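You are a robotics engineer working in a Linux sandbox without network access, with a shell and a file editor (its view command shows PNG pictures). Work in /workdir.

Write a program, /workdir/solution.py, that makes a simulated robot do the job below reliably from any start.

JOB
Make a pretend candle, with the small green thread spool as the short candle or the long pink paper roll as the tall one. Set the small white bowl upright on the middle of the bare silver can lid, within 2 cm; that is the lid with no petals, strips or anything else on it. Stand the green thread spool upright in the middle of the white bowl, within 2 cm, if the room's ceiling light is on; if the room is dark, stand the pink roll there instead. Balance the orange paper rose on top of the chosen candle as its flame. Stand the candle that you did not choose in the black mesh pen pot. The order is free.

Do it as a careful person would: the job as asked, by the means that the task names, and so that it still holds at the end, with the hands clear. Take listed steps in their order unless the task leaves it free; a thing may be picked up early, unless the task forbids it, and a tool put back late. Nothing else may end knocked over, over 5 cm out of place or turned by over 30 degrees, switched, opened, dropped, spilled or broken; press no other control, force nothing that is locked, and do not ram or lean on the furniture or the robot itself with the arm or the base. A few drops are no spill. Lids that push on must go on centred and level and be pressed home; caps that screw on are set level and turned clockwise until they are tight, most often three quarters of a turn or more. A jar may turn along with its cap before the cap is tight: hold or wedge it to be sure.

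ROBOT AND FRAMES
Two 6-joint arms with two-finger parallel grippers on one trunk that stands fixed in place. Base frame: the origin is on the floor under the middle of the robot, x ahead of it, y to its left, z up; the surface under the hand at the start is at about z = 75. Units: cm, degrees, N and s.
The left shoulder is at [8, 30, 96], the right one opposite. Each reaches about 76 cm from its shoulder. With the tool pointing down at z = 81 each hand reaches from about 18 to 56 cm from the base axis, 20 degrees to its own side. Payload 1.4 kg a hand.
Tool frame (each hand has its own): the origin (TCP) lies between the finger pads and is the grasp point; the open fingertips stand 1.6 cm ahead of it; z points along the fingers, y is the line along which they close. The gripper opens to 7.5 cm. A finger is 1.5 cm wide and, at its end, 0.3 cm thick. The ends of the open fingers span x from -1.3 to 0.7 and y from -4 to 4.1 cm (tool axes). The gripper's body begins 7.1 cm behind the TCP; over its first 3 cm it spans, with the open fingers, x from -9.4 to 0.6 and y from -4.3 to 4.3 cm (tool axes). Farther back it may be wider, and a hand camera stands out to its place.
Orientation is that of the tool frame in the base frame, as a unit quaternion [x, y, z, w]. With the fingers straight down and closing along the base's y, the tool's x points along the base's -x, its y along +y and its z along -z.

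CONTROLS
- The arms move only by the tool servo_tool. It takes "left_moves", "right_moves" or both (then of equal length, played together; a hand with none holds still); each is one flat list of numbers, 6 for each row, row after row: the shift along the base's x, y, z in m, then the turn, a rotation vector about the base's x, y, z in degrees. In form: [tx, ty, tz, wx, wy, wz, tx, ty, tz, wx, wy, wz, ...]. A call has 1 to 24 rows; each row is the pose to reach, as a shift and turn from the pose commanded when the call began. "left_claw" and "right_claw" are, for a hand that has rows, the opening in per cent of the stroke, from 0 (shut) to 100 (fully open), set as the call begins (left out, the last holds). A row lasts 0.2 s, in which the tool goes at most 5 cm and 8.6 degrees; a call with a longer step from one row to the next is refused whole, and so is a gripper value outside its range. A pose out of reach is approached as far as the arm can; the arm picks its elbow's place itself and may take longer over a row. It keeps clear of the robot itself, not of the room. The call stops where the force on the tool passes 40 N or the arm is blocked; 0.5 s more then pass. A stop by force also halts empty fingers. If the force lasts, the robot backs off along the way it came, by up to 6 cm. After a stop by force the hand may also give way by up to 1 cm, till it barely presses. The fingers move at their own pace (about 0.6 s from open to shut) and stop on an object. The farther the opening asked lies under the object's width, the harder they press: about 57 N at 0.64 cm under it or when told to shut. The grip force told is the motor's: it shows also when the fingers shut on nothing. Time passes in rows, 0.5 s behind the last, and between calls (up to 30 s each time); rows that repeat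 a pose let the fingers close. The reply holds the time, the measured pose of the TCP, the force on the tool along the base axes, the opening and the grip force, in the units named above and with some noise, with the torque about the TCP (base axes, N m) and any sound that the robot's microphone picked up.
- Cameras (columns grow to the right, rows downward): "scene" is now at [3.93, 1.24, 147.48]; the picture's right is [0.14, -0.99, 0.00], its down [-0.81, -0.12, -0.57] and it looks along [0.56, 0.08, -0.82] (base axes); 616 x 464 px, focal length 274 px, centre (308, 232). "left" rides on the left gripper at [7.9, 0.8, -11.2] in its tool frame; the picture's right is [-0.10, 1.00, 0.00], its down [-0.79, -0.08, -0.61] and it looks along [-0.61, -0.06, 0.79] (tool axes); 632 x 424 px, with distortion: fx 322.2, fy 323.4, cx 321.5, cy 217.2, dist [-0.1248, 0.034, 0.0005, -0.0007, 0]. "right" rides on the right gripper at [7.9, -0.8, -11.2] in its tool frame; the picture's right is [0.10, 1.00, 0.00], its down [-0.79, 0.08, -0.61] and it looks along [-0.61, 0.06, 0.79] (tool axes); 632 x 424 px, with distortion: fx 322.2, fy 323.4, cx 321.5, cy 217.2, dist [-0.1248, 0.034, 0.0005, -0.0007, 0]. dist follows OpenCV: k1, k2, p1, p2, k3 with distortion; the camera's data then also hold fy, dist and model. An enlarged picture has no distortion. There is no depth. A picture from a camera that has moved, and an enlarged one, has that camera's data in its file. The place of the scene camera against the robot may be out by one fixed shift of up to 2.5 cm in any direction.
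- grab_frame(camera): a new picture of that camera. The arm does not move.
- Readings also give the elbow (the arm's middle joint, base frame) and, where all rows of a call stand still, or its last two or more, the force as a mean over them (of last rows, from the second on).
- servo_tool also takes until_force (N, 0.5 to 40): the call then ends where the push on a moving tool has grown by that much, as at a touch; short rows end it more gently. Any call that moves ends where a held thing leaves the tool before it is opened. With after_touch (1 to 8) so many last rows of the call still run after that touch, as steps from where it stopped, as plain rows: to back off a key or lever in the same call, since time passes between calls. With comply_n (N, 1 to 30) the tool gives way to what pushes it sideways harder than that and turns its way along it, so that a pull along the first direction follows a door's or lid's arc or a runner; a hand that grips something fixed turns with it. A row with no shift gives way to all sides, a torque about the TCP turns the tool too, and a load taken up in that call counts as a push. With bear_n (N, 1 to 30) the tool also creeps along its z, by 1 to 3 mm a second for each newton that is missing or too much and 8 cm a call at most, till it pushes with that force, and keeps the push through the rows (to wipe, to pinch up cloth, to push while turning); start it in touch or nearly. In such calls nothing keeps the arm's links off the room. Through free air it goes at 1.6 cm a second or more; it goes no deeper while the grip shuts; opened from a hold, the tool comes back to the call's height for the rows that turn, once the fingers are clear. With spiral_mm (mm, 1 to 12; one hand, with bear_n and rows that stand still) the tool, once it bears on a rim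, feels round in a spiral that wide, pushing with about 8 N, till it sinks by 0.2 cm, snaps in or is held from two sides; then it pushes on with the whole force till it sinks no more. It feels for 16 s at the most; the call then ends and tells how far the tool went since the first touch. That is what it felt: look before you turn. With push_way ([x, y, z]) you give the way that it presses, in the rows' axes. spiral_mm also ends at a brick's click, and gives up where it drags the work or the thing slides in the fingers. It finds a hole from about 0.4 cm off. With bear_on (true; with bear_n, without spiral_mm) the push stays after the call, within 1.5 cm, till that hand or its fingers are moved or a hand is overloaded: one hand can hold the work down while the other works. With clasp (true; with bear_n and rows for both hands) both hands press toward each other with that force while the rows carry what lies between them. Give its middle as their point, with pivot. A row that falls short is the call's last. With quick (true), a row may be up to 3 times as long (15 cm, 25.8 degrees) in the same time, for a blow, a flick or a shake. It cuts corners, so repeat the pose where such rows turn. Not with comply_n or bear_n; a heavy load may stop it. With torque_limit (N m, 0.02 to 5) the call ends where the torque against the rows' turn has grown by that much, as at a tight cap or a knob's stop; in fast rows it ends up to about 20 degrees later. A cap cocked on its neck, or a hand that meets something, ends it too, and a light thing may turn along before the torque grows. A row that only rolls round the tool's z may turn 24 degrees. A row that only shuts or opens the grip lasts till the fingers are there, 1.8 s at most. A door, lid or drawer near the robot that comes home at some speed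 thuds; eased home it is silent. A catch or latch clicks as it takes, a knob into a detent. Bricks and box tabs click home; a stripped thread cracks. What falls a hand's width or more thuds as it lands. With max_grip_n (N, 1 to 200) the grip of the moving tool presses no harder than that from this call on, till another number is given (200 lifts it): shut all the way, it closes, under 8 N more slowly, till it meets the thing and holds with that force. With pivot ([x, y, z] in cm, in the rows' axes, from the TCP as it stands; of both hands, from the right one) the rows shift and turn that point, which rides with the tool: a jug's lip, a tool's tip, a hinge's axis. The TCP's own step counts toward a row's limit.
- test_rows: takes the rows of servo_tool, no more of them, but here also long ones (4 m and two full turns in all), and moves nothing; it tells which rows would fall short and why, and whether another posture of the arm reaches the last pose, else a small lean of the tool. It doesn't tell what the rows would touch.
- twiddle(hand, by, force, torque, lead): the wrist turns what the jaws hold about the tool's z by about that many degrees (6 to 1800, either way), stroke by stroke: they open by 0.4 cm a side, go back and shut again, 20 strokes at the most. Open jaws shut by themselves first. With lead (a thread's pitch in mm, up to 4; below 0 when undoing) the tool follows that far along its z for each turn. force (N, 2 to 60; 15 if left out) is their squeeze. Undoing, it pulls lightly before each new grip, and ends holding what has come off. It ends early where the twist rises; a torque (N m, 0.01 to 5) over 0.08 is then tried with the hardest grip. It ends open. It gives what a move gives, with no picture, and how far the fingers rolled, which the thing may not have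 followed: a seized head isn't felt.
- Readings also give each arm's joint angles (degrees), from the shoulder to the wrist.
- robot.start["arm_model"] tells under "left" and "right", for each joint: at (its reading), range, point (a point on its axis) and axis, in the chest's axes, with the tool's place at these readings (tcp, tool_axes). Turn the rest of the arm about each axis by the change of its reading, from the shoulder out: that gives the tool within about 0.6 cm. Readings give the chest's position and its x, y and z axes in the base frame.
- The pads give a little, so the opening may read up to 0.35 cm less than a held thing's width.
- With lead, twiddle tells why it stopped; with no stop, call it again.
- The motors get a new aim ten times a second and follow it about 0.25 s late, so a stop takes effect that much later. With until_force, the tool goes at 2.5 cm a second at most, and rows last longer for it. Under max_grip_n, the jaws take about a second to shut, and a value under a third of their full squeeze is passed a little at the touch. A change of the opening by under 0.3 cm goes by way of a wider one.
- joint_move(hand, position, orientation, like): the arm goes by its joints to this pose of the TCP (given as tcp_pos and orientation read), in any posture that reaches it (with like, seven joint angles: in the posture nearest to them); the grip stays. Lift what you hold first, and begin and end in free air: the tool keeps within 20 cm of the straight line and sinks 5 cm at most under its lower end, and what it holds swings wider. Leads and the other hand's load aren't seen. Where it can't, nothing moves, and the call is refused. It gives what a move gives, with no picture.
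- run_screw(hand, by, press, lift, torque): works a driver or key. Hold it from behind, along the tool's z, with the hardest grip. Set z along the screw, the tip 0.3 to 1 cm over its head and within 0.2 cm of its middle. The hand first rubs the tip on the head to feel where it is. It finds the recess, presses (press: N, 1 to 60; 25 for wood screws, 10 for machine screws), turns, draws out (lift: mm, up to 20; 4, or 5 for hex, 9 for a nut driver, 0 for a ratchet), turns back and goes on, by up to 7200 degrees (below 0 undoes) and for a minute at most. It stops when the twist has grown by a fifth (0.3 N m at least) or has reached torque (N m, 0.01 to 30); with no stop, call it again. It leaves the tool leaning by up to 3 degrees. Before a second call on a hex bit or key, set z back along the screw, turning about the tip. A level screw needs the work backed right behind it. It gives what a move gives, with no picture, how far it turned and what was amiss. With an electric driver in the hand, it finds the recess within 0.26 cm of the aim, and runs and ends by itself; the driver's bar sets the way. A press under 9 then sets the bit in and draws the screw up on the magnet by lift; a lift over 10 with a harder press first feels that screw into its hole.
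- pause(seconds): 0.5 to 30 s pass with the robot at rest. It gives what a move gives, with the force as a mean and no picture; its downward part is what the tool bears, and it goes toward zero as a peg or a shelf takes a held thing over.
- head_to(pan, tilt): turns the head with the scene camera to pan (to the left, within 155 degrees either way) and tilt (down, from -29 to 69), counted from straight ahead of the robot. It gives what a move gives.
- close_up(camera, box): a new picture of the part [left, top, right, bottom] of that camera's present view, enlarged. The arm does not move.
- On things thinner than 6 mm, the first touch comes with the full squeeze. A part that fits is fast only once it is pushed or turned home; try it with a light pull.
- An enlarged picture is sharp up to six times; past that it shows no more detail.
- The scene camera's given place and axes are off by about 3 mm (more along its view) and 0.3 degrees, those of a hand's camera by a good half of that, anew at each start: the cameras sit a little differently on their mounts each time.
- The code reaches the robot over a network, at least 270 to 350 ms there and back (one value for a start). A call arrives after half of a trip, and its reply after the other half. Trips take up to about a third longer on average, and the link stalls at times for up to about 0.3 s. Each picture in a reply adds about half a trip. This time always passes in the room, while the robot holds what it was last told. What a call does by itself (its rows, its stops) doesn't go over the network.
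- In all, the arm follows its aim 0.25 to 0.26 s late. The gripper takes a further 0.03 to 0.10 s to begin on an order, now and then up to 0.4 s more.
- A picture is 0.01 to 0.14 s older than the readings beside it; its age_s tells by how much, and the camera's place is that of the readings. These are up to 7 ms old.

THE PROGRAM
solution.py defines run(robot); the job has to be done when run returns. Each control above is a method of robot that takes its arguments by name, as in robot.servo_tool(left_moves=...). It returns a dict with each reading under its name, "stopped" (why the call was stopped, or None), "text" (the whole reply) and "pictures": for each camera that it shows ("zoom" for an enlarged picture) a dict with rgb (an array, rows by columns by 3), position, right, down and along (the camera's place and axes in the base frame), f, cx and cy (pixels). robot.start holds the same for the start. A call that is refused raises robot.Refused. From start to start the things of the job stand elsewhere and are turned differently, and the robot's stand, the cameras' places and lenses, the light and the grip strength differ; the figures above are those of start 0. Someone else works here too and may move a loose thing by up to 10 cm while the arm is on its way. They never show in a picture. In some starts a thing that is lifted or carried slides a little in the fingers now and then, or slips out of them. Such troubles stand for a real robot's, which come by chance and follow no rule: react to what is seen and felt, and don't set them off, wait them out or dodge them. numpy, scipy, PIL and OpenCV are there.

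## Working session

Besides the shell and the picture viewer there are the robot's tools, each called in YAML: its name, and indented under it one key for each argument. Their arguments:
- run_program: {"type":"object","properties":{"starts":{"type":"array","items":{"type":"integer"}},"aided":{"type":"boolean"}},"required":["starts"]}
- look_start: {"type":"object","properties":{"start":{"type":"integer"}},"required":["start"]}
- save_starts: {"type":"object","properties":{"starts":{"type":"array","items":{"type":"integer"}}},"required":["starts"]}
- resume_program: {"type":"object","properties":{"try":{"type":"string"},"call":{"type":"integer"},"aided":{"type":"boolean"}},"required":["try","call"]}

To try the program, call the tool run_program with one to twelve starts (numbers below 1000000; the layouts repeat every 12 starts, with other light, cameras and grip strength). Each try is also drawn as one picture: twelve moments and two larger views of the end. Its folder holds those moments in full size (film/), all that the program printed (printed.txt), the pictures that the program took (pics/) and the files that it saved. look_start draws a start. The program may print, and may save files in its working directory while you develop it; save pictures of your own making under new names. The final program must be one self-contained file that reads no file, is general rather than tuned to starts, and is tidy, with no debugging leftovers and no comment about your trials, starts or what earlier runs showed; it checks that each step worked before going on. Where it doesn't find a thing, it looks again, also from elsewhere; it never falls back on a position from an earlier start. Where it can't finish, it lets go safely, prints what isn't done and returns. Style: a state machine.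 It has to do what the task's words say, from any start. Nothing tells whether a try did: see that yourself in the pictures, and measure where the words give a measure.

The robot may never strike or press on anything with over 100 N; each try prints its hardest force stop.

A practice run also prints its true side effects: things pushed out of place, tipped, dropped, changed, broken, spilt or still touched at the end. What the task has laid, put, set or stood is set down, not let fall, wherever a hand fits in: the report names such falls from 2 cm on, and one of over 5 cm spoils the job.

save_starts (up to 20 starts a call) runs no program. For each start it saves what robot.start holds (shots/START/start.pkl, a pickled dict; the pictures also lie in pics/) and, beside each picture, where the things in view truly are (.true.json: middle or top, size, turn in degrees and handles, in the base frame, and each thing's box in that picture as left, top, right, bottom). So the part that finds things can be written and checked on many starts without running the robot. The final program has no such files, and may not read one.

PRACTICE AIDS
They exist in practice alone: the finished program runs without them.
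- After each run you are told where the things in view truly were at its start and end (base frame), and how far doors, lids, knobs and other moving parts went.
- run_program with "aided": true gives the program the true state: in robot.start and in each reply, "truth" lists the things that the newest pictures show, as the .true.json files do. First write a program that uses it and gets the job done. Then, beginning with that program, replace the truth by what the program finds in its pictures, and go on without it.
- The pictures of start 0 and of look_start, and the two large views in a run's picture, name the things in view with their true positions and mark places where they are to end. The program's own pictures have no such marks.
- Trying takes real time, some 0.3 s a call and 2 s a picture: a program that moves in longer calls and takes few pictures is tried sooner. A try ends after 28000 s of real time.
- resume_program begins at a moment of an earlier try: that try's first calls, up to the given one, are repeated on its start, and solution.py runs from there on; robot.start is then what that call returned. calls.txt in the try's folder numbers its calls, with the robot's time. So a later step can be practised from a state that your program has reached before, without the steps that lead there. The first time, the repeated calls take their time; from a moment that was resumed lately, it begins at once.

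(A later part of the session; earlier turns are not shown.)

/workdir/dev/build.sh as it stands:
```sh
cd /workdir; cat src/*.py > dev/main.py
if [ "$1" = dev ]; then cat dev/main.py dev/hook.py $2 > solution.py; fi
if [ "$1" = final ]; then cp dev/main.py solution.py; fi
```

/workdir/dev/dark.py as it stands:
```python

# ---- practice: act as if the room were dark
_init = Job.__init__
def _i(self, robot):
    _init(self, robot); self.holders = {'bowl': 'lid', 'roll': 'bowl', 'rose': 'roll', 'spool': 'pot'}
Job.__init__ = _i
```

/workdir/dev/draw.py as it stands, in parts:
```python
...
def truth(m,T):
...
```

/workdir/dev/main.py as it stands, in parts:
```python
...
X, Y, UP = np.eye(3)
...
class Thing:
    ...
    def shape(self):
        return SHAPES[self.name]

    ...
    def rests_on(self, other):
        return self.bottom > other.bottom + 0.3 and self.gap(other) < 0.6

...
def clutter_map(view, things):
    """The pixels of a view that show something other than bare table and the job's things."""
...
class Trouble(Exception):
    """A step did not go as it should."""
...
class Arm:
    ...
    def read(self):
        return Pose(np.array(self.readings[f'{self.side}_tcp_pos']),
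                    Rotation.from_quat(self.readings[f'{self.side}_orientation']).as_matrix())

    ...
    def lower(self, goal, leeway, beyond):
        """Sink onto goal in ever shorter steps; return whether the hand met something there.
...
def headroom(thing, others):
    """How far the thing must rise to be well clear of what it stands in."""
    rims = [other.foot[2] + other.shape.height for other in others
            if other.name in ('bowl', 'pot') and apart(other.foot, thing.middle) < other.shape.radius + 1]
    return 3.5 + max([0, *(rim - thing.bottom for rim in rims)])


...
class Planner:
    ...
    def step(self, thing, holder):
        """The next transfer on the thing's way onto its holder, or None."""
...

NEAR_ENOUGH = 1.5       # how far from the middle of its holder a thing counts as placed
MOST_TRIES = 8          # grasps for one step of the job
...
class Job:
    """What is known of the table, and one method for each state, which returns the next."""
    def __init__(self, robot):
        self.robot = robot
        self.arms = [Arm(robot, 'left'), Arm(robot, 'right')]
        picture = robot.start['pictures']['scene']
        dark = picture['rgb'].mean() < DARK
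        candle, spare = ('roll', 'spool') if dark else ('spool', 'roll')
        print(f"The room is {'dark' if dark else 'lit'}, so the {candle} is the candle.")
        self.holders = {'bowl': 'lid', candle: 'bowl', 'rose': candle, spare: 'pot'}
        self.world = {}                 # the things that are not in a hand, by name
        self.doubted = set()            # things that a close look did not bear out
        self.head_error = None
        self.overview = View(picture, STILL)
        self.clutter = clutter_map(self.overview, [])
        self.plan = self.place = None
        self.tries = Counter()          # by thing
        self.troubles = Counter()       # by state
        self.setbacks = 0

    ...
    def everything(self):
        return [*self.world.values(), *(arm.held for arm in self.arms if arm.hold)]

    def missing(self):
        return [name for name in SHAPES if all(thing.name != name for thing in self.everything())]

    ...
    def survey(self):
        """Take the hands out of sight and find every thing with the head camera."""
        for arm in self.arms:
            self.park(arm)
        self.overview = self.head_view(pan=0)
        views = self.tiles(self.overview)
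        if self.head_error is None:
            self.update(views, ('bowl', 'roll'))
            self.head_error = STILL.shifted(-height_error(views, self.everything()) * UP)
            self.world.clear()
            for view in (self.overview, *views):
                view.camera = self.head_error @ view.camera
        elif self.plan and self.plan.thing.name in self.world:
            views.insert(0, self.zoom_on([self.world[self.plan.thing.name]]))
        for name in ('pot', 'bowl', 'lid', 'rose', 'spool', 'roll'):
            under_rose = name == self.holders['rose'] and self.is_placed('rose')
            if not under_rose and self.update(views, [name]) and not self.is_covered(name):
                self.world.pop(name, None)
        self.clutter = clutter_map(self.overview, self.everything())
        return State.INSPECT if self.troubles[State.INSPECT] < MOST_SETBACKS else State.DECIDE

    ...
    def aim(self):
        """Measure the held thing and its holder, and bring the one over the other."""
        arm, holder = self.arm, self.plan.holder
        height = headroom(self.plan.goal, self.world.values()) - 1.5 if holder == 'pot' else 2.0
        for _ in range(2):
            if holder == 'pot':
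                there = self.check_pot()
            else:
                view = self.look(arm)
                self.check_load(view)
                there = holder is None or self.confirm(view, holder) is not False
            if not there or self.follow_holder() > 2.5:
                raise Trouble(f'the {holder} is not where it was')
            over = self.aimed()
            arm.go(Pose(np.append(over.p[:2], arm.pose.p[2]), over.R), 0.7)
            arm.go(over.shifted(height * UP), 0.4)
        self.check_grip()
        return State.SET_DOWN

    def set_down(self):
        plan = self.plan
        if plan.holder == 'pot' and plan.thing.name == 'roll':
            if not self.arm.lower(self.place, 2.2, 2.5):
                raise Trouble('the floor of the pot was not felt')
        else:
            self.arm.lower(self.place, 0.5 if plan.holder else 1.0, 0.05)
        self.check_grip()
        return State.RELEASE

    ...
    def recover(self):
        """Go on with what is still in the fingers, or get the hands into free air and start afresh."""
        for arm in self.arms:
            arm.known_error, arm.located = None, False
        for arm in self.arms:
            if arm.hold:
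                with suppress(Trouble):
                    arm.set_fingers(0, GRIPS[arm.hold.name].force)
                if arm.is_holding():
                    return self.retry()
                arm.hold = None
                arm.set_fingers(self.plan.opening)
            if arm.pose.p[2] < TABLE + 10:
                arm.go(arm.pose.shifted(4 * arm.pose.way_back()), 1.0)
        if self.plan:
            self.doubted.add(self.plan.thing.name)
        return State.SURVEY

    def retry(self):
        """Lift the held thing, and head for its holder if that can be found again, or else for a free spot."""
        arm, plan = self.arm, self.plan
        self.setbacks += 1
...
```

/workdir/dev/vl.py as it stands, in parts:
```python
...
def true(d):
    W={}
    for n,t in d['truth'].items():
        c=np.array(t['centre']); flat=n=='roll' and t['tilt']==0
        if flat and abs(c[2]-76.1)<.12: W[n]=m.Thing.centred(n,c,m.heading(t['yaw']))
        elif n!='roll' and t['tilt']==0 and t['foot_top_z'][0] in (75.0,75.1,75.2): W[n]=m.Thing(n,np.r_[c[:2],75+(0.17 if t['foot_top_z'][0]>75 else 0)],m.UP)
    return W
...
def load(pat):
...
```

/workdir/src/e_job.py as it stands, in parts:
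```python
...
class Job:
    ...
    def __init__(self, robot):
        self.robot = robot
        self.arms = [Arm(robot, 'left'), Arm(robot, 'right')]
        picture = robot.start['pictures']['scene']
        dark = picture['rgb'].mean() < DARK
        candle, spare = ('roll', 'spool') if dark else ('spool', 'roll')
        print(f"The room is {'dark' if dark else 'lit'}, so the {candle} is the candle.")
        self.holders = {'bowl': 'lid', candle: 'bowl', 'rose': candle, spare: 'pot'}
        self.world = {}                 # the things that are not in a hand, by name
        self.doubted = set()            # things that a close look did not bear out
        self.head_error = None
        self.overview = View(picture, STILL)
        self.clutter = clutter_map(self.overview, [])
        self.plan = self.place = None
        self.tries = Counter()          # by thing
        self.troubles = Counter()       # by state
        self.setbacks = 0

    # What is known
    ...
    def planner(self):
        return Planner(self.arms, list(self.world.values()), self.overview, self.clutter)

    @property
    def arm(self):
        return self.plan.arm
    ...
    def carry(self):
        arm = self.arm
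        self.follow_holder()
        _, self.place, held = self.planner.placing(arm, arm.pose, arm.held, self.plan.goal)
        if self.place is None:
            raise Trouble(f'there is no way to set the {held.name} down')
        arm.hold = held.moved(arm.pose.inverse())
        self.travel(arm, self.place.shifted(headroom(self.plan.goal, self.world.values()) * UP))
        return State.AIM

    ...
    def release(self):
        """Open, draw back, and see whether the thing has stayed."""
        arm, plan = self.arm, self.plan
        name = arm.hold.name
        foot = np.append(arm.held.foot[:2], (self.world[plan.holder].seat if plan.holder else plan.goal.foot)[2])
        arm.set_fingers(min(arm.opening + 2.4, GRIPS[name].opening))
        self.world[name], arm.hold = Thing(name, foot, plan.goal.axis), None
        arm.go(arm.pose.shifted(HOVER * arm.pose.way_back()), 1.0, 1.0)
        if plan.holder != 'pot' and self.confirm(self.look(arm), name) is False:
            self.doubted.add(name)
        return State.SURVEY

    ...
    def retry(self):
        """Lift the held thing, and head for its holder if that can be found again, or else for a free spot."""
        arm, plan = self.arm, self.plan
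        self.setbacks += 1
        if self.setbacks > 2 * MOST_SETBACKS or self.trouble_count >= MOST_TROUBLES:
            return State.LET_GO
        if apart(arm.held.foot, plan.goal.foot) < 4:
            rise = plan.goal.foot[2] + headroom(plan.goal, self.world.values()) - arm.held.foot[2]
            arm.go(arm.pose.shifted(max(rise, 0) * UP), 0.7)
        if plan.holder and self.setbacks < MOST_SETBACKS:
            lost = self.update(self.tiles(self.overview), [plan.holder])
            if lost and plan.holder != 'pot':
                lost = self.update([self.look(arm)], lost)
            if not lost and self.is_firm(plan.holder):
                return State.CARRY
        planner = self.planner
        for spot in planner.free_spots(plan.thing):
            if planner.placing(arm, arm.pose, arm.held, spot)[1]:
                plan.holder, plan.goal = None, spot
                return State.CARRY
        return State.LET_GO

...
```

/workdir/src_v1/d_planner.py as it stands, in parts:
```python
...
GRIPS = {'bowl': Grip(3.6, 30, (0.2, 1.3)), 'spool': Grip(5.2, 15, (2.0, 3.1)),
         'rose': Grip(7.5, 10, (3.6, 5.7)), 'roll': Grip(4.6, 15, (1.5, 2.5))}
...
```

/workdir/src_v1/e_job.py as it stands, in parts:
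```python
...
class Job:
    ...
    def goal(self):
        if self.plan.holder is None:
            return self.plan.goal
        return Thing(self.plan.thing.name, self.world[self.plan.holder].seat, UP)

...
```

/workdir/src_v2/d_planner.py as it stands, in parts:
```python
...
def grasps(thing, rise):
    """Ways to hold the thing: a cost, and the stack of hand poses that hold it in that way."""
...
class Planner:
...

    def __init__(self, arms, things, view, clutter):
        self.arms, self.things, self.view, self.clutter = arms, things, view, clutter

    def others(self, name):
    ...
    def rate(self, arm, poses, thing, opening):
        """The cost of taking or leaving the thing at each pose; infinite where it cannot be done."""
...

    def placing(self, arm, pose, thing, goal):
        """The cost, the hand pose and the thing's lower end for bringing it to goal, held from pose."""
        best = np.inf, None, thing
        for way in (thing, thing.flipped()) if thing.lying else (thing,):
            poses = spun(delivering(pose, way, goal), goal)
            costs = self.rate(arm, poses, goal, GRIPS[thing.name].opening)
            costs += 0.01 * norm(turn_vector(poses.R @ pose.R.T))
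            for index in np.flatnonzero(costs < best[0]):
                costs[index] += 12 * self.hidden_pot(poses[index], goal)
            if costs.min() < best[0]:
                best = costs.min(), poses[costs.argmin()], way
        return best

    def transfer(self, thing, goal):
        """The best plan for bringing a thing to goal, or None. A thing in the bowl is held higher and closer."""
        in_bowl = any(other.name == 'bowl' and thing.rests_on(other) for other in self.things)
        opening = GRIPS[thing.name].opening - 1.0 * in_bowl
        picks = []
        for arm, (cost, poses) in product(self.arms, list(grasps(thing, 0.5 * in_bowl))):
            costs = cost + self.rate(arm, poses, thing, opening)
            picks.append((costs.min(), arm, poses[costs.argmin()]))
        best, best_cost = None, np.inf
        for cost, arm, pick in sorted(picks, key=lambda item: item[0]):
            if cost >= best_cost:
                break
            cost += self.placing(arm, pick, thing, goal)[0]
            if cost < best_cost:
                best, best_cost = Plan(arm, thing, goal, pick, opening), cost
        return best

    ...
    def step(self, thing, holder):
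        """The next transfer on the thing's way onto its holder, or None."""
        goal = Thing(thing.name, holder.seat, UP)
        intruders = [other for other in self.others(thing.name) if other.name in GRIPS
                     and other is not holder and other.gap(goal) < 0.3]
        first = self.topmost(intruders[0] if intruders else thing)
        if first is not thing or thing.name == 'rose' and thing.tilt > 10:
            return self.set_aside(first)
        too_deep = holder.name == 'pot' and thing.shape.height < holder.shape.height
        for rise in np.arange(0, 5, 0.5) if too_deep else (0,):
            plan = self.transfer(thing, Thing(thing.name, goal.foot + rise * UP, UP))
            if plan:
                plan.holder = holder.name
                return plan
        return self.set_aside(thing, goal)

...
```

View /workdir/runs/019_start36/film.png

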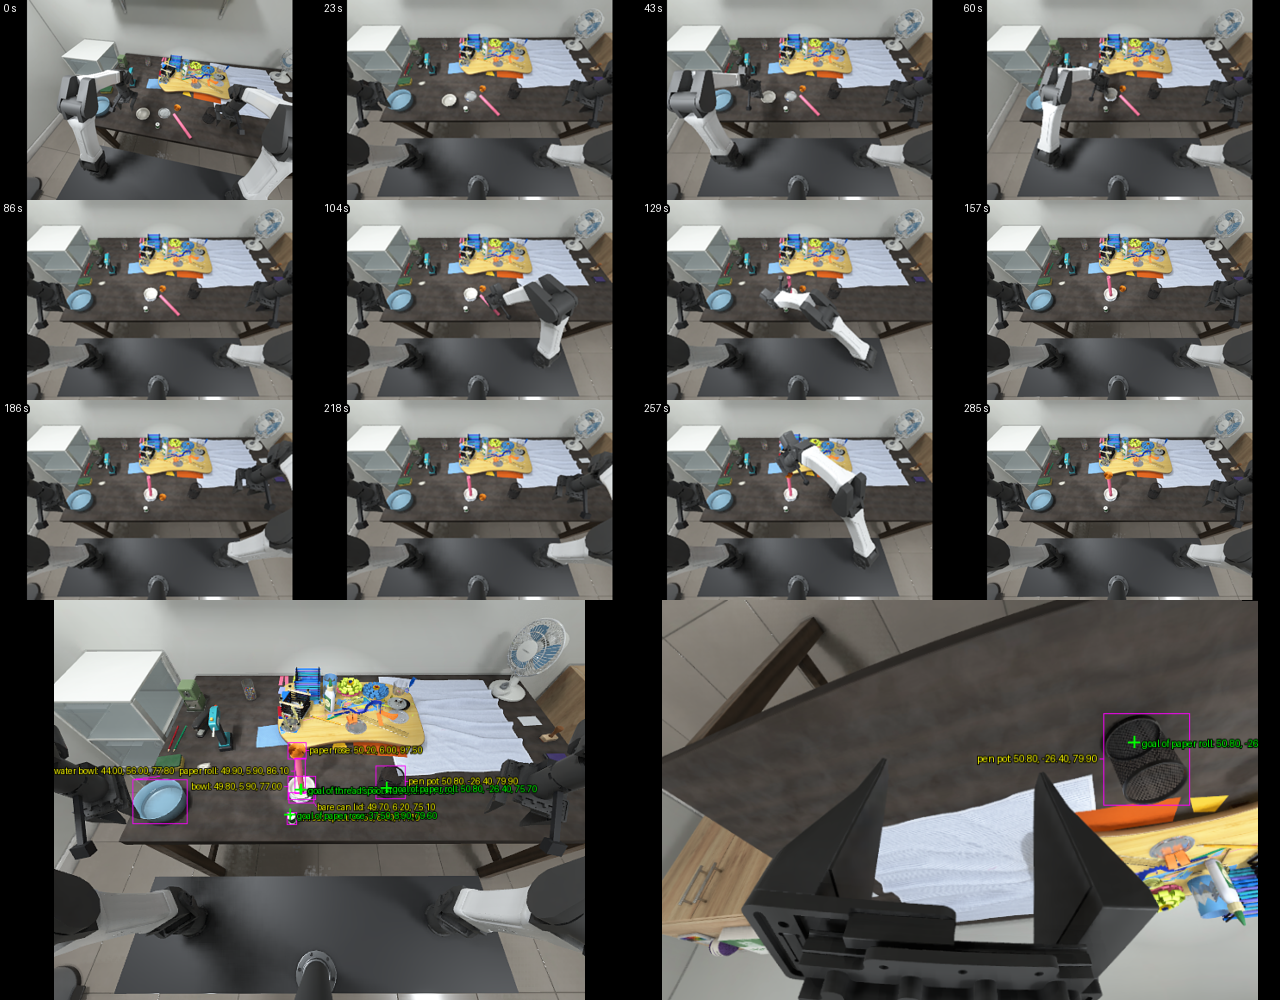

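```bash
cd /workdir && cp -r src src_v3 && python3 - <<'EOF'
import re
p='src/d_planner.py'; s=open(p).read()
s=s.replace('''    def __init__(self, arms, things, view, clutter):
        self.arms, self.things, self.view, self.clutter = arms, things, view, clutter
''','''    def __init__(self, arms, things, view, clutter, mishaps):
        self.arms, self.things, self.view, self.clutter = arms, things, view, clutter
        self.mishaps = mishaps      # how often each side has had trouble with each thing
''')
s=s.replace('''    def placing(self, arm, pose, thing, goal):''','''    def placing(self, arm, pose, thing, goal, opening):''')
s=s.replace('''costs = self.rate(arm, poses, goal, GRIPS[thing.name].opening)''','''costs = self.rate(arm, poses, goal, opening)''')
s=s.replace('''    def transfer(self, thing, goal):
        """The best plan for bringing a thing to goal, or None. A thing in the bowl is held higher and closer."""
        in_bowl = any(other.name == 'bowl' and thing.rests_on(other) for other in self.things)
        opening = GRIPS[thing.name].opening - 1.0 * in_bowl
        picks = []
        for arm, (cost, poses) in product(self.arms, list(grasps(thing, 0.5 * in_bowl))):
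            costs = cost + self.rate(arm, poses, thing, opening)
''','''    def transfer(self, thing, goal, deep=False):
        """The best plan for bringing a thing to goal, or None.

        A thing that stands in the bowl, or is to go deep into the pot, is held higher and opened for less.
        """
        in_bowl = any(other.name == 'bowl' and thing.rests_on(other) for other in self.things)
        higher, closer = (1.3, 1.4) if deep else (0.5, 1.0) if in_bowl else (0, 0)
        opening = GRIPS[thing.name].opening - closer
        picks = []
        for arm, (cost, poses) in product(self.arms, list(grasps(thing, higher))):
            costs = cost + self.rate(arm, poses, thing, opening) + 3 * self.mishaps[arm.side, thing.name] ** 2
''')
s=s.replace("cost += self.placing(arm, pick, thing, goal)[0]","cost += self.placing(arm, pick, thing, goal, opening)[0]")
s=s.replace('''        too_deep = holder.name == 'pot' and thing.shape.height < holder.shape.height
        for rise in np.arange(0, 5, 0.5) if too_deep else (0,):
            plan = self.transfer(thing, Thing(thing.name, goal.foot + rise * UP, UP))
''','''        deep = holder.name == 'pot' and thing.shape.height < holder.shape.height
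        for drop in np.arange(2, 4.6, 0.5) if deep else (0,):
            plan = self.transfer(thing, Thing(thing.name, goal.foot + drop * UP, UP), deep)
''')
open(p,'w').write(s)
p='src/e_job.py'; s=open(p).read()
s=s.replace("self.overview, self.clutter)\n\n    @property\n    def arm","self.overview, self.clutter, self.mishaps)\n\n    @property\n    def arm")
s=s.replace('''        self.troubles = Counter()       # by state
''','''        self.troubles = Counter()       # by state
        self.mishaps = Counter()        # by side and thing
''')
s=s.replace("self.planner.placing(arm, arm.pose, arm.held, self.plan.goal)","self.planner.placing(arm, arm.pose, arm.held, self.plan.goal, self.plan.opening)")
s=s.replace("planner.placing(arm, arm.pose, arm.held, spot)[1]","planner.placing(arm, arm.pose, arm.held, spot, plan.opening)[1]")
s=s.replace("min(arm.opening + 2.4, GRIPS[name].opening)","min(arm.opening + 2.4, plan.opening)")
open(p,'w').write(s)
EOF
sh dev/build.sh; sed -n 1,60p dev/t_find.py; cat dev/draw.py | head -40; ls shots | head -50; cat shots/0/*scene*.true.json 2>/dev/null | head -30; ls shots/0 shots/0/pics
```

```text
# old against new find on the logged surveys
from vl import *
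import main_old as o, itertools, re
part=int(sys.argv[1]); n=0; S=[]
def groups():
    for r,it in itertools.groupby(load('/workdir/runs/'+sys.argv[2]),key=lambda x:x[0]):
        txt=open(f'/workdir/runs/{r}/dev.txt').read(); first={int(a) for a in re.findall(r'world (\d+) ',txt)}
        g=[]
        for _,i,d in it:
            if g and (d['tag']!='survey' or i in first): yield r,g; g=[]
            if d['tag']=='survey' and (g or i in first): g.append((i,d))
        if g: yield r,g
for r,g in groups():
    n+=1
    if n%2!=part: continue
    f=np.array([d['focal'][0] for _,d in g]); k=[j for j in range(len(g)-1) if f[j]<1.15*f.min() and f[j+1]<1.15*f.min()]
    if not k: continue
    k=k[0]; g=g[max(k-1,0):k+2]
    V=[view(d) for _,d in g]; W={t.name:t for t in things(g[0][1])}; T=g[0][1]['truth']
    for name in ('bowl','lid','rose','spool','roll'):
        w={k:t for k,t in W.items() if k!=name}
        a,b=o.find(V,name,w),m.find(V,name,w)
        S.append((a is None,b is None))
        if (a is None)!=(b is None) or a and m.norm(a.middle-b.middle)>.4:
            print(r,g[0][0],name,'old',a and (a.middle,a.tilt.round()),'new',b and (b.middle,b.tilt.round()),'kept',W.get(name) and W[name].middle,flush=True)
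print(len(S),np.sum(S,axis=0))
import cv2,numpy as np
def overlay(m,view,things,up=1):
    im=cv2.resize(view.rgb.astype(np.uint8),None,fx=up,fy=up,interpolation=cv2.INTER_CUBIC)
    for t in things:
        if t.name=='pot':
            for P in(t.ring(4,9.8),t.ring(3.9,0)):
                for u in np.clip(view.project(P),-9999,9999): cv2.circle(im,tuple(((u+.5)*up-.5).round().astype(int)),1,(0,255,255),-1)
            continue
        c=m.Contour(view,t,things)
        if not len(c.points): continue
        o,f=c.edges(2.5*c.noise+1)
        for u,oo,ff in zip(c.pixels,o,f):
            cv2.circle(im,tuple(((u+.5)*up-.5).round().astype(int)),1,(0,90,255) if ff and abs(oo)<.3+1.5*c.noise else (255,0,0),-1)
    return im
NAMES={'bowl':'bowl','bare can lid':'lid','thread spool':'spool','paper rose':'rose','paper roll':'roll','pen pot':'pot'}
def truth(m,T):
    W={}
    for t in T:
        if t['name'] in NAMES:
            n=NAMES[t['name']]
            W[n]=m.Thing.centred(n,np.array(t['centre']),m.heading(t['yaw']) if n=='roll' else m.UP)
            if n!='roll': W[n].foot[2]=t['foot_top_z'][0]
    return W
0
1
10
101
1010
11
12
123413
13
14
15
16
17
18
19
2
20
202
21
22
23
3
303
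4
404
5
500014
505
5111
6
606
7
707
77212
8
808
9
900015
909
999999
shots/0:
pics
start.pkl

shots/0/pics:
000_left.json
000_left.png
000_left.true.json
000_right.json
000_right.png
000_right.true.json
000_scene.json
000_scene.png
000_scene.true.json
```

```bash
cd /workdir && python3 - <<'EOF'
p='src/e_job.py'; s=open(p).read()
s=s.replace('''        candle, spare = ('roll', 'spool') if dark else ('spool', 'roll')
        print(f"The room is {'dark' if dark else 'lit'}, so the {candle} is the candle.")
        self.holders = {'bowl': 'lid', candle: 'bowl', 'rose': candle, spare: 'pot'}
''','''        self.holders = TALL_CANDLE if dark else SHORT_CANDLE
        print(f"The room is {'dark' if dark else 'lit'}, so the {self.holders['rose']} is the candle.")
''')
s=s.replace('''NEAR_ENOUGH = 1.5 ''','''# What goes on or in what, in the order of work. The tall candle tips easily, so it is built last.
SHORT_CANDLE = {'bowl': 'lid', 'spool': 'bowl', 'rose': 'spool', 'roll': 'pot'}
TALL_CANDLE = {'spool': 'pot', 'bowl': 'lid', 'roll': 'bowl', 'rose': 'roll'}

NEAR_ENOUGH = 1.5 ''')
s=s.replace('''        height = headroom(self.plan.goal, self.world.values()) - 1.5 if holder == 'pot' else 2.0
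''','''        stay_high = holder == 'pot' or arm.hold.name == 'roll'
        height = headroom(self.plan.goal, self.world.values()) - 1.5 if stay_high else 2.0
''')
s=s.replace('''        if plan.holder == 'pot' and plan.thing.name == 'roll':
            if not self.arm.lower(self.place, 2.2, 2.5):
                raise Trouble('the floor of the pot was not felt')
''','''        if plan.holder and plan.thing.name == 'roll':
            if not self.arm.lower(self.place, 2.2, 2.5):
                raise Trouble(f'the floor of the {plan.holder} was not felt')
''')
s=s.replace('''        for arm in self.arms:
            arm.known_error, arm.located = None, False
        for arm in self.arms:
            if arm.hold:
''','''        if self.plan:
            self.mishaps[self.arm.side, self.plan.thing.name] += 1
        for arm in self.arms:
            arm.known_error, arm.located = None, False
        for arm in self.arms:
            if arm.hold:
''')
open(p,'w').write(s)
open('dev/dark.py','w').write('''
# ---- practice: act as if the room were dark
_init = Job.__init__
def _i(self, robot):
    _init(self, robot); self.holders = TALL_CANDLE
Job.__init__ = _i
''')
open('dev/t_dark.py','w').write('''
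import sys,pickle,json,time,numpy as np
import main as m, draw
np.set_printoptions(suppress=True,precision=1,linewidth=200)
for s in map(int,sys.argv[1:]):
    st=pickle.load(open(f'/workdir/shots/{s}/start.pkl','rb'))
    class R: start=st
    job=m.Job(R)
    T=json.load(open(f'/workdir/shots/{s}/pics/000_scene.true.json'))
    T=T if isinstance(T,list) else T['things']
    job.world=draw.truth(m,T)
    job.clutter=m.clutter_map(job.overview,job.everything())
    if len(job.world)<6: print(s,'missing',job.missing()); continue
    for name,h in m.TALL_CANDLE.items():
        t=time.time(); p=job.planner.step(job.world[name],job.world[h])
        print(s,name,p and (p.holder,p.arm.side,p.goal.foot,p.opening,p.pick.R[:,2]),round(time.time()-t,1),flush=True)
        job.world[name]=m.Thing(name,job.world[h].seat,m.UP)
''')
EOF
sh dev/build.sh; cd dev; nproc; python3 t_dark.py 0 1 2 3 4 5 6 7 8 9 10 11
```

```text
2
The room is lit, so the spool is the candle.
0 spool ('pot', 'right', array([ 50.8, -26.4,  79.4]), 3.8000000000000003, array([ 0.3,  0.4, -0.9])) 1.9
0 bowl ('lid', 'left', array([49.7,  6.2, 75.2]), 3.6, array([ 0.3, -0.2, -0.9])) 0.6
0 roll ('bowl', 'left', array([49.7,  6.2, 75.9]), 4.6, array([ 0.,  0., -1.])) 2.0
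0 rose ('roll', 'left', array([49.7,  6.2, 96.2]), 7.5, array([ 0.5, -0.2, -0.9])) 0.2
The room is lit, so the spool is the candle.
1 spool ('pot', 'right', array([ 45.5, -30.2,  79.9]), 3.8000000000000003, array([ 0.5,  0.6, -0.6])) 1.2
1 bowl ('lid', 'left', array([50. ,  6. , 75.2]), 3.6, array([ 0.4,  0.1, -0.9])) 0.3
1 roll ('bowl', 'right', array([50. ,  6. , 75.9]), 4.6, array([ 0.,  0., -1.])) 1.9
1 rose ('roll', 'left', array([50. ,  6. , 96.2]), 7.5, array([ 0.4, -0.5, -0.8])) 0.2
The room is lit, so the spool is the candle.
2 spool ('pot', 'right', array([ 45.2, -37.1,  79.4]), 3.8000000000000003, array([ 0.3,  0.4, -0.9])) 1.5
2 bowl ('lid', 'left', array([49.1, -4.3, 75.2]), 3.6, array([ 0.3, -0.2, -0.9])) 0.7
2 roll ('bowl', 'right', array([49.1, -4.3, 75.9]), 4.6, array([-0. , -0.2, -1. ])) 1.3
2 rose ('roll', 'right', array([49.1, -4.3, 96.2]), 7.5, array([ 0.5,  0.2, -0.9])) 0.3
The room is lit, so the spool is the candle.
3 spool ('pot', 'right', array([ 50.7, -22.6,  79.4]), 3.8000000000000003, array([ 0.1,  0.6, -0.8])) 1.1
3 bowl ('lid', 'left', array([43.6, 12.1, 75.2]), 3.6, array([ 0.3, -0.2, -0.9])) 0.5
3 roll ('bowl', 'right', array([43.6, 12.1, 75.9]), 4.6, array([ 0.,  0., -1.])) 2.0
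3 rose ('roll', 'left', array([43.6, 12.1, 96.2]), 7.5, array([ 0.2, -0.5, -0.9])) 0.2
The room is lit, so the spool is the candle.
4 spool ('pot', 'right', array([ 43.1, -23. ,  79.4]), 3.8000000000000003, array([ 0.2,  0.5, -0.9])) 1.8
4 bowl ('lid', 'left', array([47.4, 14.2, 75.2]), 3.6, array([ 0.3,  0.2, -1. ])) 0.3
4 roll ('bowl', 'right', array([47.4, 14.2, 75.9]), 4.6, array([ 0.,  0., -1.])) 1.3
4 rose ('roll', 'left', array([47.4, 14.2, 96.2]), 7.5, array([ 0.3, -0.4, -0.9])) 0.4
The room is lit, so the spool is the candle.
5 spool ('pot', 'right', array([ 45.4, -21.9,  79.4]), 3.8000000000000003, array([ 0.1,  0.5, -0.9])) 0.7
5 bowl ('lid', 'left', array([48.3,  7.7, 75.2]), 3.6, array([ 0.1,  0.3, -1. ])) 0.3
5 roll ('bowl', 'right', array([48.3,  7.7, 75.9]), 4.6, array([ 0.,  0., -1.])) 1.1
5 rose ('roll', 'left', array([48.3,  7.7, 96.2]), 7.5, array([ 0.4, -0.3, -0.9])) 0.2
The room is lit, so the spool is the candle.
6 spool ('pot', 'right', array([ 32.7, -29.9,  79.4]), 3.8000000000000003, array([ 0.2,  0.5, -0.9])) 1.4
6 bowl ('lid', 'left', array([43.9, 11. , 75.2]), 3.6, array([ 0.3,  0.2, -1. ])) 0.3
6 roll ('bowl', 'right', array([43.9, 11. , 75.9]), 4.6, array([ 0.,  0., -1.])) 1.3
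6 rose ('roll', 'left', array([43.9, 11. , 96.2]), 7.5, array([-0.2, -0.6, -0.8])) 0.1
The room is lit, so the spool is the candle.
7 spool ('pot', 'right', array([ 44.3, -41.2,  79.4]), 3.8000000000000003, array([ 0.3,  0.4, -0.9])) 1.0
7 bowl ('lid', 'left', array([35. , -3.2, 75.2]), 3.6, array([ 0.4, -0.2, -0.9])) 0.4
7 roll ('bowl', 'right', array([35. , -3.2, 75.9]), 4.6, array([-0.2, -0.1, -1. ])) 0.9
7 rose ('roll', 'right', array([35. , -3.2, 96.2]), 7.5, array([ 0.3,  0.1, -0.9])) 0.2
The room is lit, so the spool is the candle.
8 spool ('pot', 'right', array([ 46. , -33. ,  79.4]), 3.8000000000000003, array([ 0.1,  0.6, -0.8])) 0.6
8 bowl ('lid', 'left', array([36.3,  2.6, 75.2]), 3.6, array([ 0.3, -0.2, -0.9])) 0.2
8 roll ('bowl', 'right', array([36.3,  2.6, 75.9]), 4.6, array([ 0.1, -0.2, -1. ])) 1.2
8 rose ('roll', 'right', array([36.3,  2.6, 96.2]), 7.5, array([ 0.4,  0.2, -0.9])) 0.2
The room is lit, so the spool is the candle.
9 spool ('pot', 'right', array([ 45.1, -43.1,  79.4]), 3.8000000000000003, array([ 0.1,  0.5, -0.9])) 1.2
9 bowl ('lid', 'left', array([35.6,  1.4, 75.2]), 3.6, array([ 0.4, -0.1, -0.9])) 0.3
9 roll ('bowl', 'right', array([35.6,  1.4, 75.9]), 4.6, array([-0.3,  0.4, -0.9])) 1.0
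9 rose ('roll', 'right', array([35.6,  1.4, 96.2]), 7.5, array([ 0.3,  0.4, -0.9])) 0.1
The room is lit, so the spool is the candle.
10 spool ('pot', 'right', array([ 39.9, -27.2,  79.4]), 3.8000000000000003, array([ 0.2,  0.5, -0.9])) 1.4
10 bowl ('lid', 'left', array([45.6,  6.7, 75.2]), 3.6, array([ 0.3,  0.2, -1. ])) 0.4
10 roll ('bowl', 'right', array([45.6,  6.7, 75.9]), 4.6, array([ 0.,  0., -1.])) 1.1
10 rose ('roll', 'left', array([45.6,  6.7, 96.2]), 7.5, array([ 0.3, -0.4, -0.9])) 0.3
The room is lit, so the spool is the candle.
11 spool ('pot', 'left', array([ 38. , -18.4,  79.4]), 3.8000000000000003, array([ 0.6,  0. , -0.8])) 0.8
11 bowl ('lid', 'left', array([37.4,  9.7, 75.2]), 3.6, array([ 0.3,  0.2, -1. ])) 0.2
11 roll ('bowl', 'right', array([37.4,  9.7, 75.9]), 4.6, array([ 0. , -0.3, -0.9])) 1.3
11 rose ('roll', 'left', array([37.4,  9.7, 96.2]), 7.5, array([ 0.3, -0.2, -0.9])) 0.3
```

```bash
cd /workdir && sh dev/build.sh dev dev/dark.py && tail -8 solution.py
```

```text
        import resource; _say('MAXRSS MB', resource.getrusage(resource.RUSAGE_SELF).ru_maxrss // 1024, 'cpu', round(_time.process_time()))
        pickle.dump(_truth, open('truth.pkl', 'wb')); pickle.dump(({k: v for k, v in robot.start.items() if k != 'pictures'}, _servo), open('servo.pkl', 'wb'))

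# ---- practice: act as if the room were dark
_init = Job.__init__
def _i(self, robot):
    _init(self, robot); self.holders = TALL_CANDLE
Job.__init__ = _i
```

run_program:
  starts: [39,42,47,49]
  aided: true

```text
start 39: the program ran to its end; ended at 403 s after 245 calls; force stops 0; side effects: none; picture: runs/020_start39/film.png
truly, at the start (base frame, cm): bowl middle [43.0, 25.5, 76.9], turned -94.0 degrees; bare can lid middle [43.6, 12.1, 75.1], turned -13.0 degrees; thread spool middle [33.9, 25.5, 77.1], turned 137.0 degrees; bead bowl top [43.0, 25.5, 75.7], turned -94.0 degrees; paper rose middle [47.1, -10.2, 76.2], turned 17.0 degrees; paper roll middle [35.0, -6.0, 76.1], turned -90.0 degrees; pen pot middle [50.7, -22.6, 79.9], turned 107.0 degrees; water bowl middle [39.0, 56.0, 77.8], turned -90.0 degrees; paper sheet middle [67.0, -27.0, 75.1]; glue gun middle [72.1, 40.4, 83.8], turned 10.0 degrees; battery pack middle [70.0, 40.0, 76.1], turned 10.0 degrees; sponge middle [57.5, 60.0, 76.6]; paper scrap middle [72.4, 15.0, 79.0]; paper sheet middle [68.3, -9.9, 75.0]; wiping cloth middle [74.9, 20.3, 75.1]; paper scrap middle [74.2, 12.5, 79.0]
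truly, at the end (base frame, cm): bowl middle [44.0, 12.2, 77.0], turned -104.0 degrees; bare can lid middle [43.6, 12.1, 75.1], turned -13.0 degrees; thread spool middle [50.5, -22.3, 77.5], turned 96.0 degrees; bead bowl top [44.0, 12.2, 75.9], turned -104.0 degrees; paper rose middle [43.2, 12.8, 97.5], turned 76.0 degrees; paper roll middle [43.0, 13.1, 86.1], turned -1.0 degrees; pen pot middle [50.4, -22.3, 79.9], turned 106.0 degrees; water bowl middle [39.0, 56.0, 77.8], turned -90.0 degrees; hot glue stick middle [63.1, 38.8, 88.4], slid to 0.0 (shut 0.0, open 4.4); glue gun switch middle [67.0, 39.5, 90.7], slid to 0.0 (shut 0.0, open 1.2); sponge middle [57.5, 60.0, 76.6]
truly, parts that move: hot glue stick slides from 0 (shut) to 44 (open) mm: 0 at the start, 0 to 0 on the way, 0 at the end; glue gun switch slides from 0 (shut) to 12 (open) mm: 0 at the start, 0 to 0 on the way, 0 at the end; glue gun trigger slides from 0 (shut) to 10 (open) mm: -0 at the start, -0 to -0 on the way, -0 at the end
The room is lit, so the spool is the candle.
Moving the spool to the pot with the right hand.
Moving the bowl to the lid with the left hand.
Moving the roll to the bowl with the right hand.
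Taking a closer look at the roll.
Moving the roll to the bowl with the left hand.
Moving the rose to the roll with the left hand.
The candle is made and the spare one stands in the pen pot.

start 42: the program ran to its end; ended at 468 s after 263 calls; force stops 0; side effects: none; picture: runs/020_start42/film.png
truly, at the start (base frame, cm): bowl middle [44.0, 26.0, 76.9], turned 133.0 degrees; bare can lid middle [43.9, 11.0, 75.1], turned -98.0 degrees; thread spool middle [30.9, 21.5, 77.1], turned 153.0 degrees; bead bowl top [44.0, 26.0, 75.7], turned 133.0 degrees; paper rose middle [35.8, -20.9, 76.2], turned 117.0 degrees; paper roll middle [27.5, -4.3, 76.1], turned -45.0 degrees; pen pot middle [32.7, -29.9, 79.9], turned 2.0 degrees; hot glue stick middle [58.1, 33.8, 88.4], slid to 0.0 (shut 0.0, open 4.4); water bowl middle [34.0, 51.0, 77.8], turned -90.0 degrees; glue gun middle [67.1, 35.4, 83.8], turned 10.0 degrees; paper sheet middle [62.0, -32.0, 75.1]; battery pack middle [65.0, 35.0, 76.1], turned 10.0 degrees; sponge middle [52.5, 55.0, 76.6]; paper sheet middle [63.3, -14.9, 75.0]; can lid with two petals middle [71.0, -21.9, 79.1], turned -90.0 degrees; ruler middle [73.5, -30.4, 79.1], turned -121.0 degrees
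truly, at the end (base frame, cm): bowl middle [43.6, 10.8, 77.0], turned 84.0 degrees; bare can lid middle [43.9, 11.0, 75.1], turned -98.0 degrees; thread spool middle [32.7, -29.8, 77.5], turned 141.0 degrees; bead bowl top [43.6, 10.8, 75.9], turned 84.0 degrees; paper rose middle [44.4, 10.9, 97.5], turned -152.0 degrees; paper roll middle [44.0, 10.9, 86.1], turned -116.0 degrees; pen pot middle [32.6, -29.8, 79.9], turned 2.0 degrees; water bowl middle [34.0, 51.0, 77.8], turned -90.0 degrees; hot glue stick middle [58.1, 33.8, 88.4], slid to 0.0 (shut 0.0, open 4.4); sponge middle [52.5, 55.0, 76.6]; glue gun switch middle [62.0, 34.5, 90.7], slid to 0.0 (shut 0.0, open 1.2); glue gun middle [67.1, 35.4, 83.8], turned 10.0 degrees
truly, parts that move: hot glue stick slides from 0 (shut) to 44 (open) mm: 0 at the start, 0 to 0 on the way, 0 at the end; glue gun switch slides from 0 (shut) to 12 (open) mm: 0 at the start, 0 to 0 on the way, 0 at the end; glue gun trigger slides from 0 (shut) to 10 (open) mm: -0 at the start, -0 to -0 on the way, -0 at the end
The room is lit, so the spool is the candle.
Moving the spool to the pot with the right hand.
Moving the bowl to the lid with the left hand.
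Trouble while in APPROACH: the bowl is not where it was
Taking a closer look at the bowl.
Moving the bowl to the lid with the right hand.
Moving the roll to the bowl with the right hand.
Taking a closer look at the roll.
Moving the roll to the bowl with the left hand.
Moving the rose to the roll with the left hand.
The candle is made and the spare one stands in the pen pot.

start 47: the program ran to its end; ended at 309 s after 175 calls; force stops 0; side effects: none; picture: runs/020_start47/film.png
truly, at the start (base frame, cm): bowl middle [42.9, 37.6, 76.9], turned 33.0 degrees; bare can lid middle [37.4, 9.7, 75.1], turned -72.0 degrees; thread spool middle [43.5, 21.6, 77.1], turned -53.0 degrees; bead bowl top [42.9, 37.6, 75.7], turned 33.0 degrees; paper rose middle [43.8, -3.6, 76.2], turned 165.0 degrees; paper roll middle [27.0, -7.0, 76.1], turned -87.0 degrees; pen pot middle [38.0, -18.4, 79.9], turned 75.0 degrees; glue gun switch middle [62.0, 44.5, 90.7], slid to 0.0 (shut 0.0, open 1.2); paper sheet middle [62.0, -22.0, 75.1]; glue gun middle [67.1, 45.4, 83.8], turned 10.0 degrees; paper scrap middle [67.4, 20.0, 79.0]; wiping cloth middle [69.9, 25.3, 75.1]; water bowl middle [34.0, 61.0, 77.8], turned -90.0 degrees; paper scrap middle [69.2, 17.5, 79.0]; tassel stand middle [72.2, 16.7, 83.8], turned -90.0 degrees; ruler middle [73.5, -20.4, 79.1], turned -121.0 degrees
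truly, at the end (base frame, cm): bowl middle [37.4, 9.7, 77.0], turned 16.0 degrees; bare can lid middle [37.4, 9.7, 75.1], turned -72.0 degrees; thread spool middle [37.6, -17.7, 77.5], turned -134.0 degrees; bead bowl top [37.4, 9.7, 75.9], turned 16.0 degrees; paper rose middle [37.5, 9.0, 97.5], turned 164.0 degrees; paper roll middle [36.9, 9.2, 86.1], turned -159.0 degrees; pen pot middle [37.4, -17.3, 79.9], turned 77.0 degrees; water bowl middle [34.0, 61.0, 77.8], turned -90.0 degrees; sponge middle [52.5, 65.0, 76.6]; glue gun middle [67.1, 45.4, 83.8], turned 10.0 degrees
truly, parts that move: glue gun switch slides from 0 (shut) to 12 (open) mm: 0 at the start, 0 to 0 on the way, 0 at the end; hot glue stick slides from 0 (shut) to 44 (open) mm: 0 at the start, 0 to 0 on the way, 0 at the end; glue gun trigger slides from 0 (shut) to 10 (open) mm: -0 at the start, -0 to -0 on the way, -0 at the end
The room is lit, so the spool is the candle.
Moving the spool to the pot with the left hand.
Moving the bowl to the lid with the left hand.
Moving the roll to the bowl with the right hand.
Moving the rose to the roll with the left hand.
The candle is made and the spare one stands in the pen pot.

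start 49: the program ran to its end; ended at 390 s after 195 calls; force stops 0; side effects: thread spool tipped; thread spool was dropped, not set down; picture: runs/020_start49/film.png
truly, at the start (base frame, cm): bowl middle [48.0, 34.3, 76.9], turned 71.0 degrees; bare can lid middle [50.0, 6.0, 75.1], turned 91.0 degrees; thread spool middle [45.7, 24.2, 77.1], turned -104.0 degrees; bead bowl top [48.0, 34.3, 75.7], turned 71.0 degrees; paper rose middle [50.7, -13.0, 76.2], turned 54.0 degrees; paper roll middle [34.5, -5.4, 76.1], turned 102.0 degrees; pen pot middle [45.5, -30.2, 79.9], turned -42.0 degrees; water bowl middle [39.0, 56.0, 77.8], turned -90.0 degrees; paper sheet middle [67.0, -27.0, 75.1]; glue gun middle [72.1, 40.4, 83.8], turned 10.0 degrees; battery pack middle [70.0, 40.0, 76.1], turned 10.0 degrees; sponge middle [57.5, 60.0, 76.6]; paper sheet middle [68.3, -9.9, 75.0]; paper scrap middle [72.4, 15.0, 79.0]; wiping cloth middle [74.9, 20.3, 75.1]; can lid with two petals middle [76.0, -16.9, 79.1], turned -90.0 degrees
truly, at the end (base frame, cm): bowl middle [50.5, 6.1, 77.0], turned 40.0 degrees; bare can lid middle [50.0, 6.0, 75.1], turned 91.0 degrees; thread spool middle [52.7, -27.5, 76.4], turned 94.0 degrees; bead bowl top [50.5, 6.1, 75.9], turned 40.0 degrees; paper rose middle [49.8, 6.6, 97.5], turned 53.0 degrees; paper roll middle [49.7, 6.7, 86.1], turned 82.0 degrees; pen pot middle [45.5, -30.2, 79.9], turned -42.0 degrees; water bowl middle [39.0, 56.0, 77.8], turned -90.0 degrees; hot glue stick middle [63.1, 38.8, 88.4], slid to 0.0 (shut 0.0, open 4.4); sponge middle [57.5, 60.0, 76.6]
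truly, parts that move: hot glue stick slides from 0 (shut) to 44 (open) mm: 0 at the start, 0 to 0 on the way, 0 at the end; glue gun trigger slides from 0 (shut) to 10 (open) mm: -0 at the start, -0 to -0 on the way, -0 at the end; stapler arm turns from 0 (shut) to 9 (open) degrees: -0 at the start, -0 to -0 on the way, -0 at the end; glue gun switch slides from 0 (shut) to 12 (open) mm: 0 at the start, 0 to 0 on the way, 0 at the end; glue nozzle turns from 0 (shut) to 180 (open) degrees: 180 at the start, 180 to 180 on the way, 180 at the end
The room is lit, so the spool is the candle.
Moving the spool to the pot with the right hand.
Trouble while in CARRY: the right arm was stopped: stopped in row 7 (right hand): the held thing left the tool; the commanded pose is now the measured one
Taking a closer look at the spool.
Moving the bowl to the lid with the left hand.
Trouble while in APPROACH: the bowl is not where it was
Taking a closer look at the bowl.
Moving the bowl to the lid with the left hand.
Moving the roll to the bowl with the right hand.
Moving the rose to the roll with the left hand.
Not done: the spool is not on or in the pot.
```

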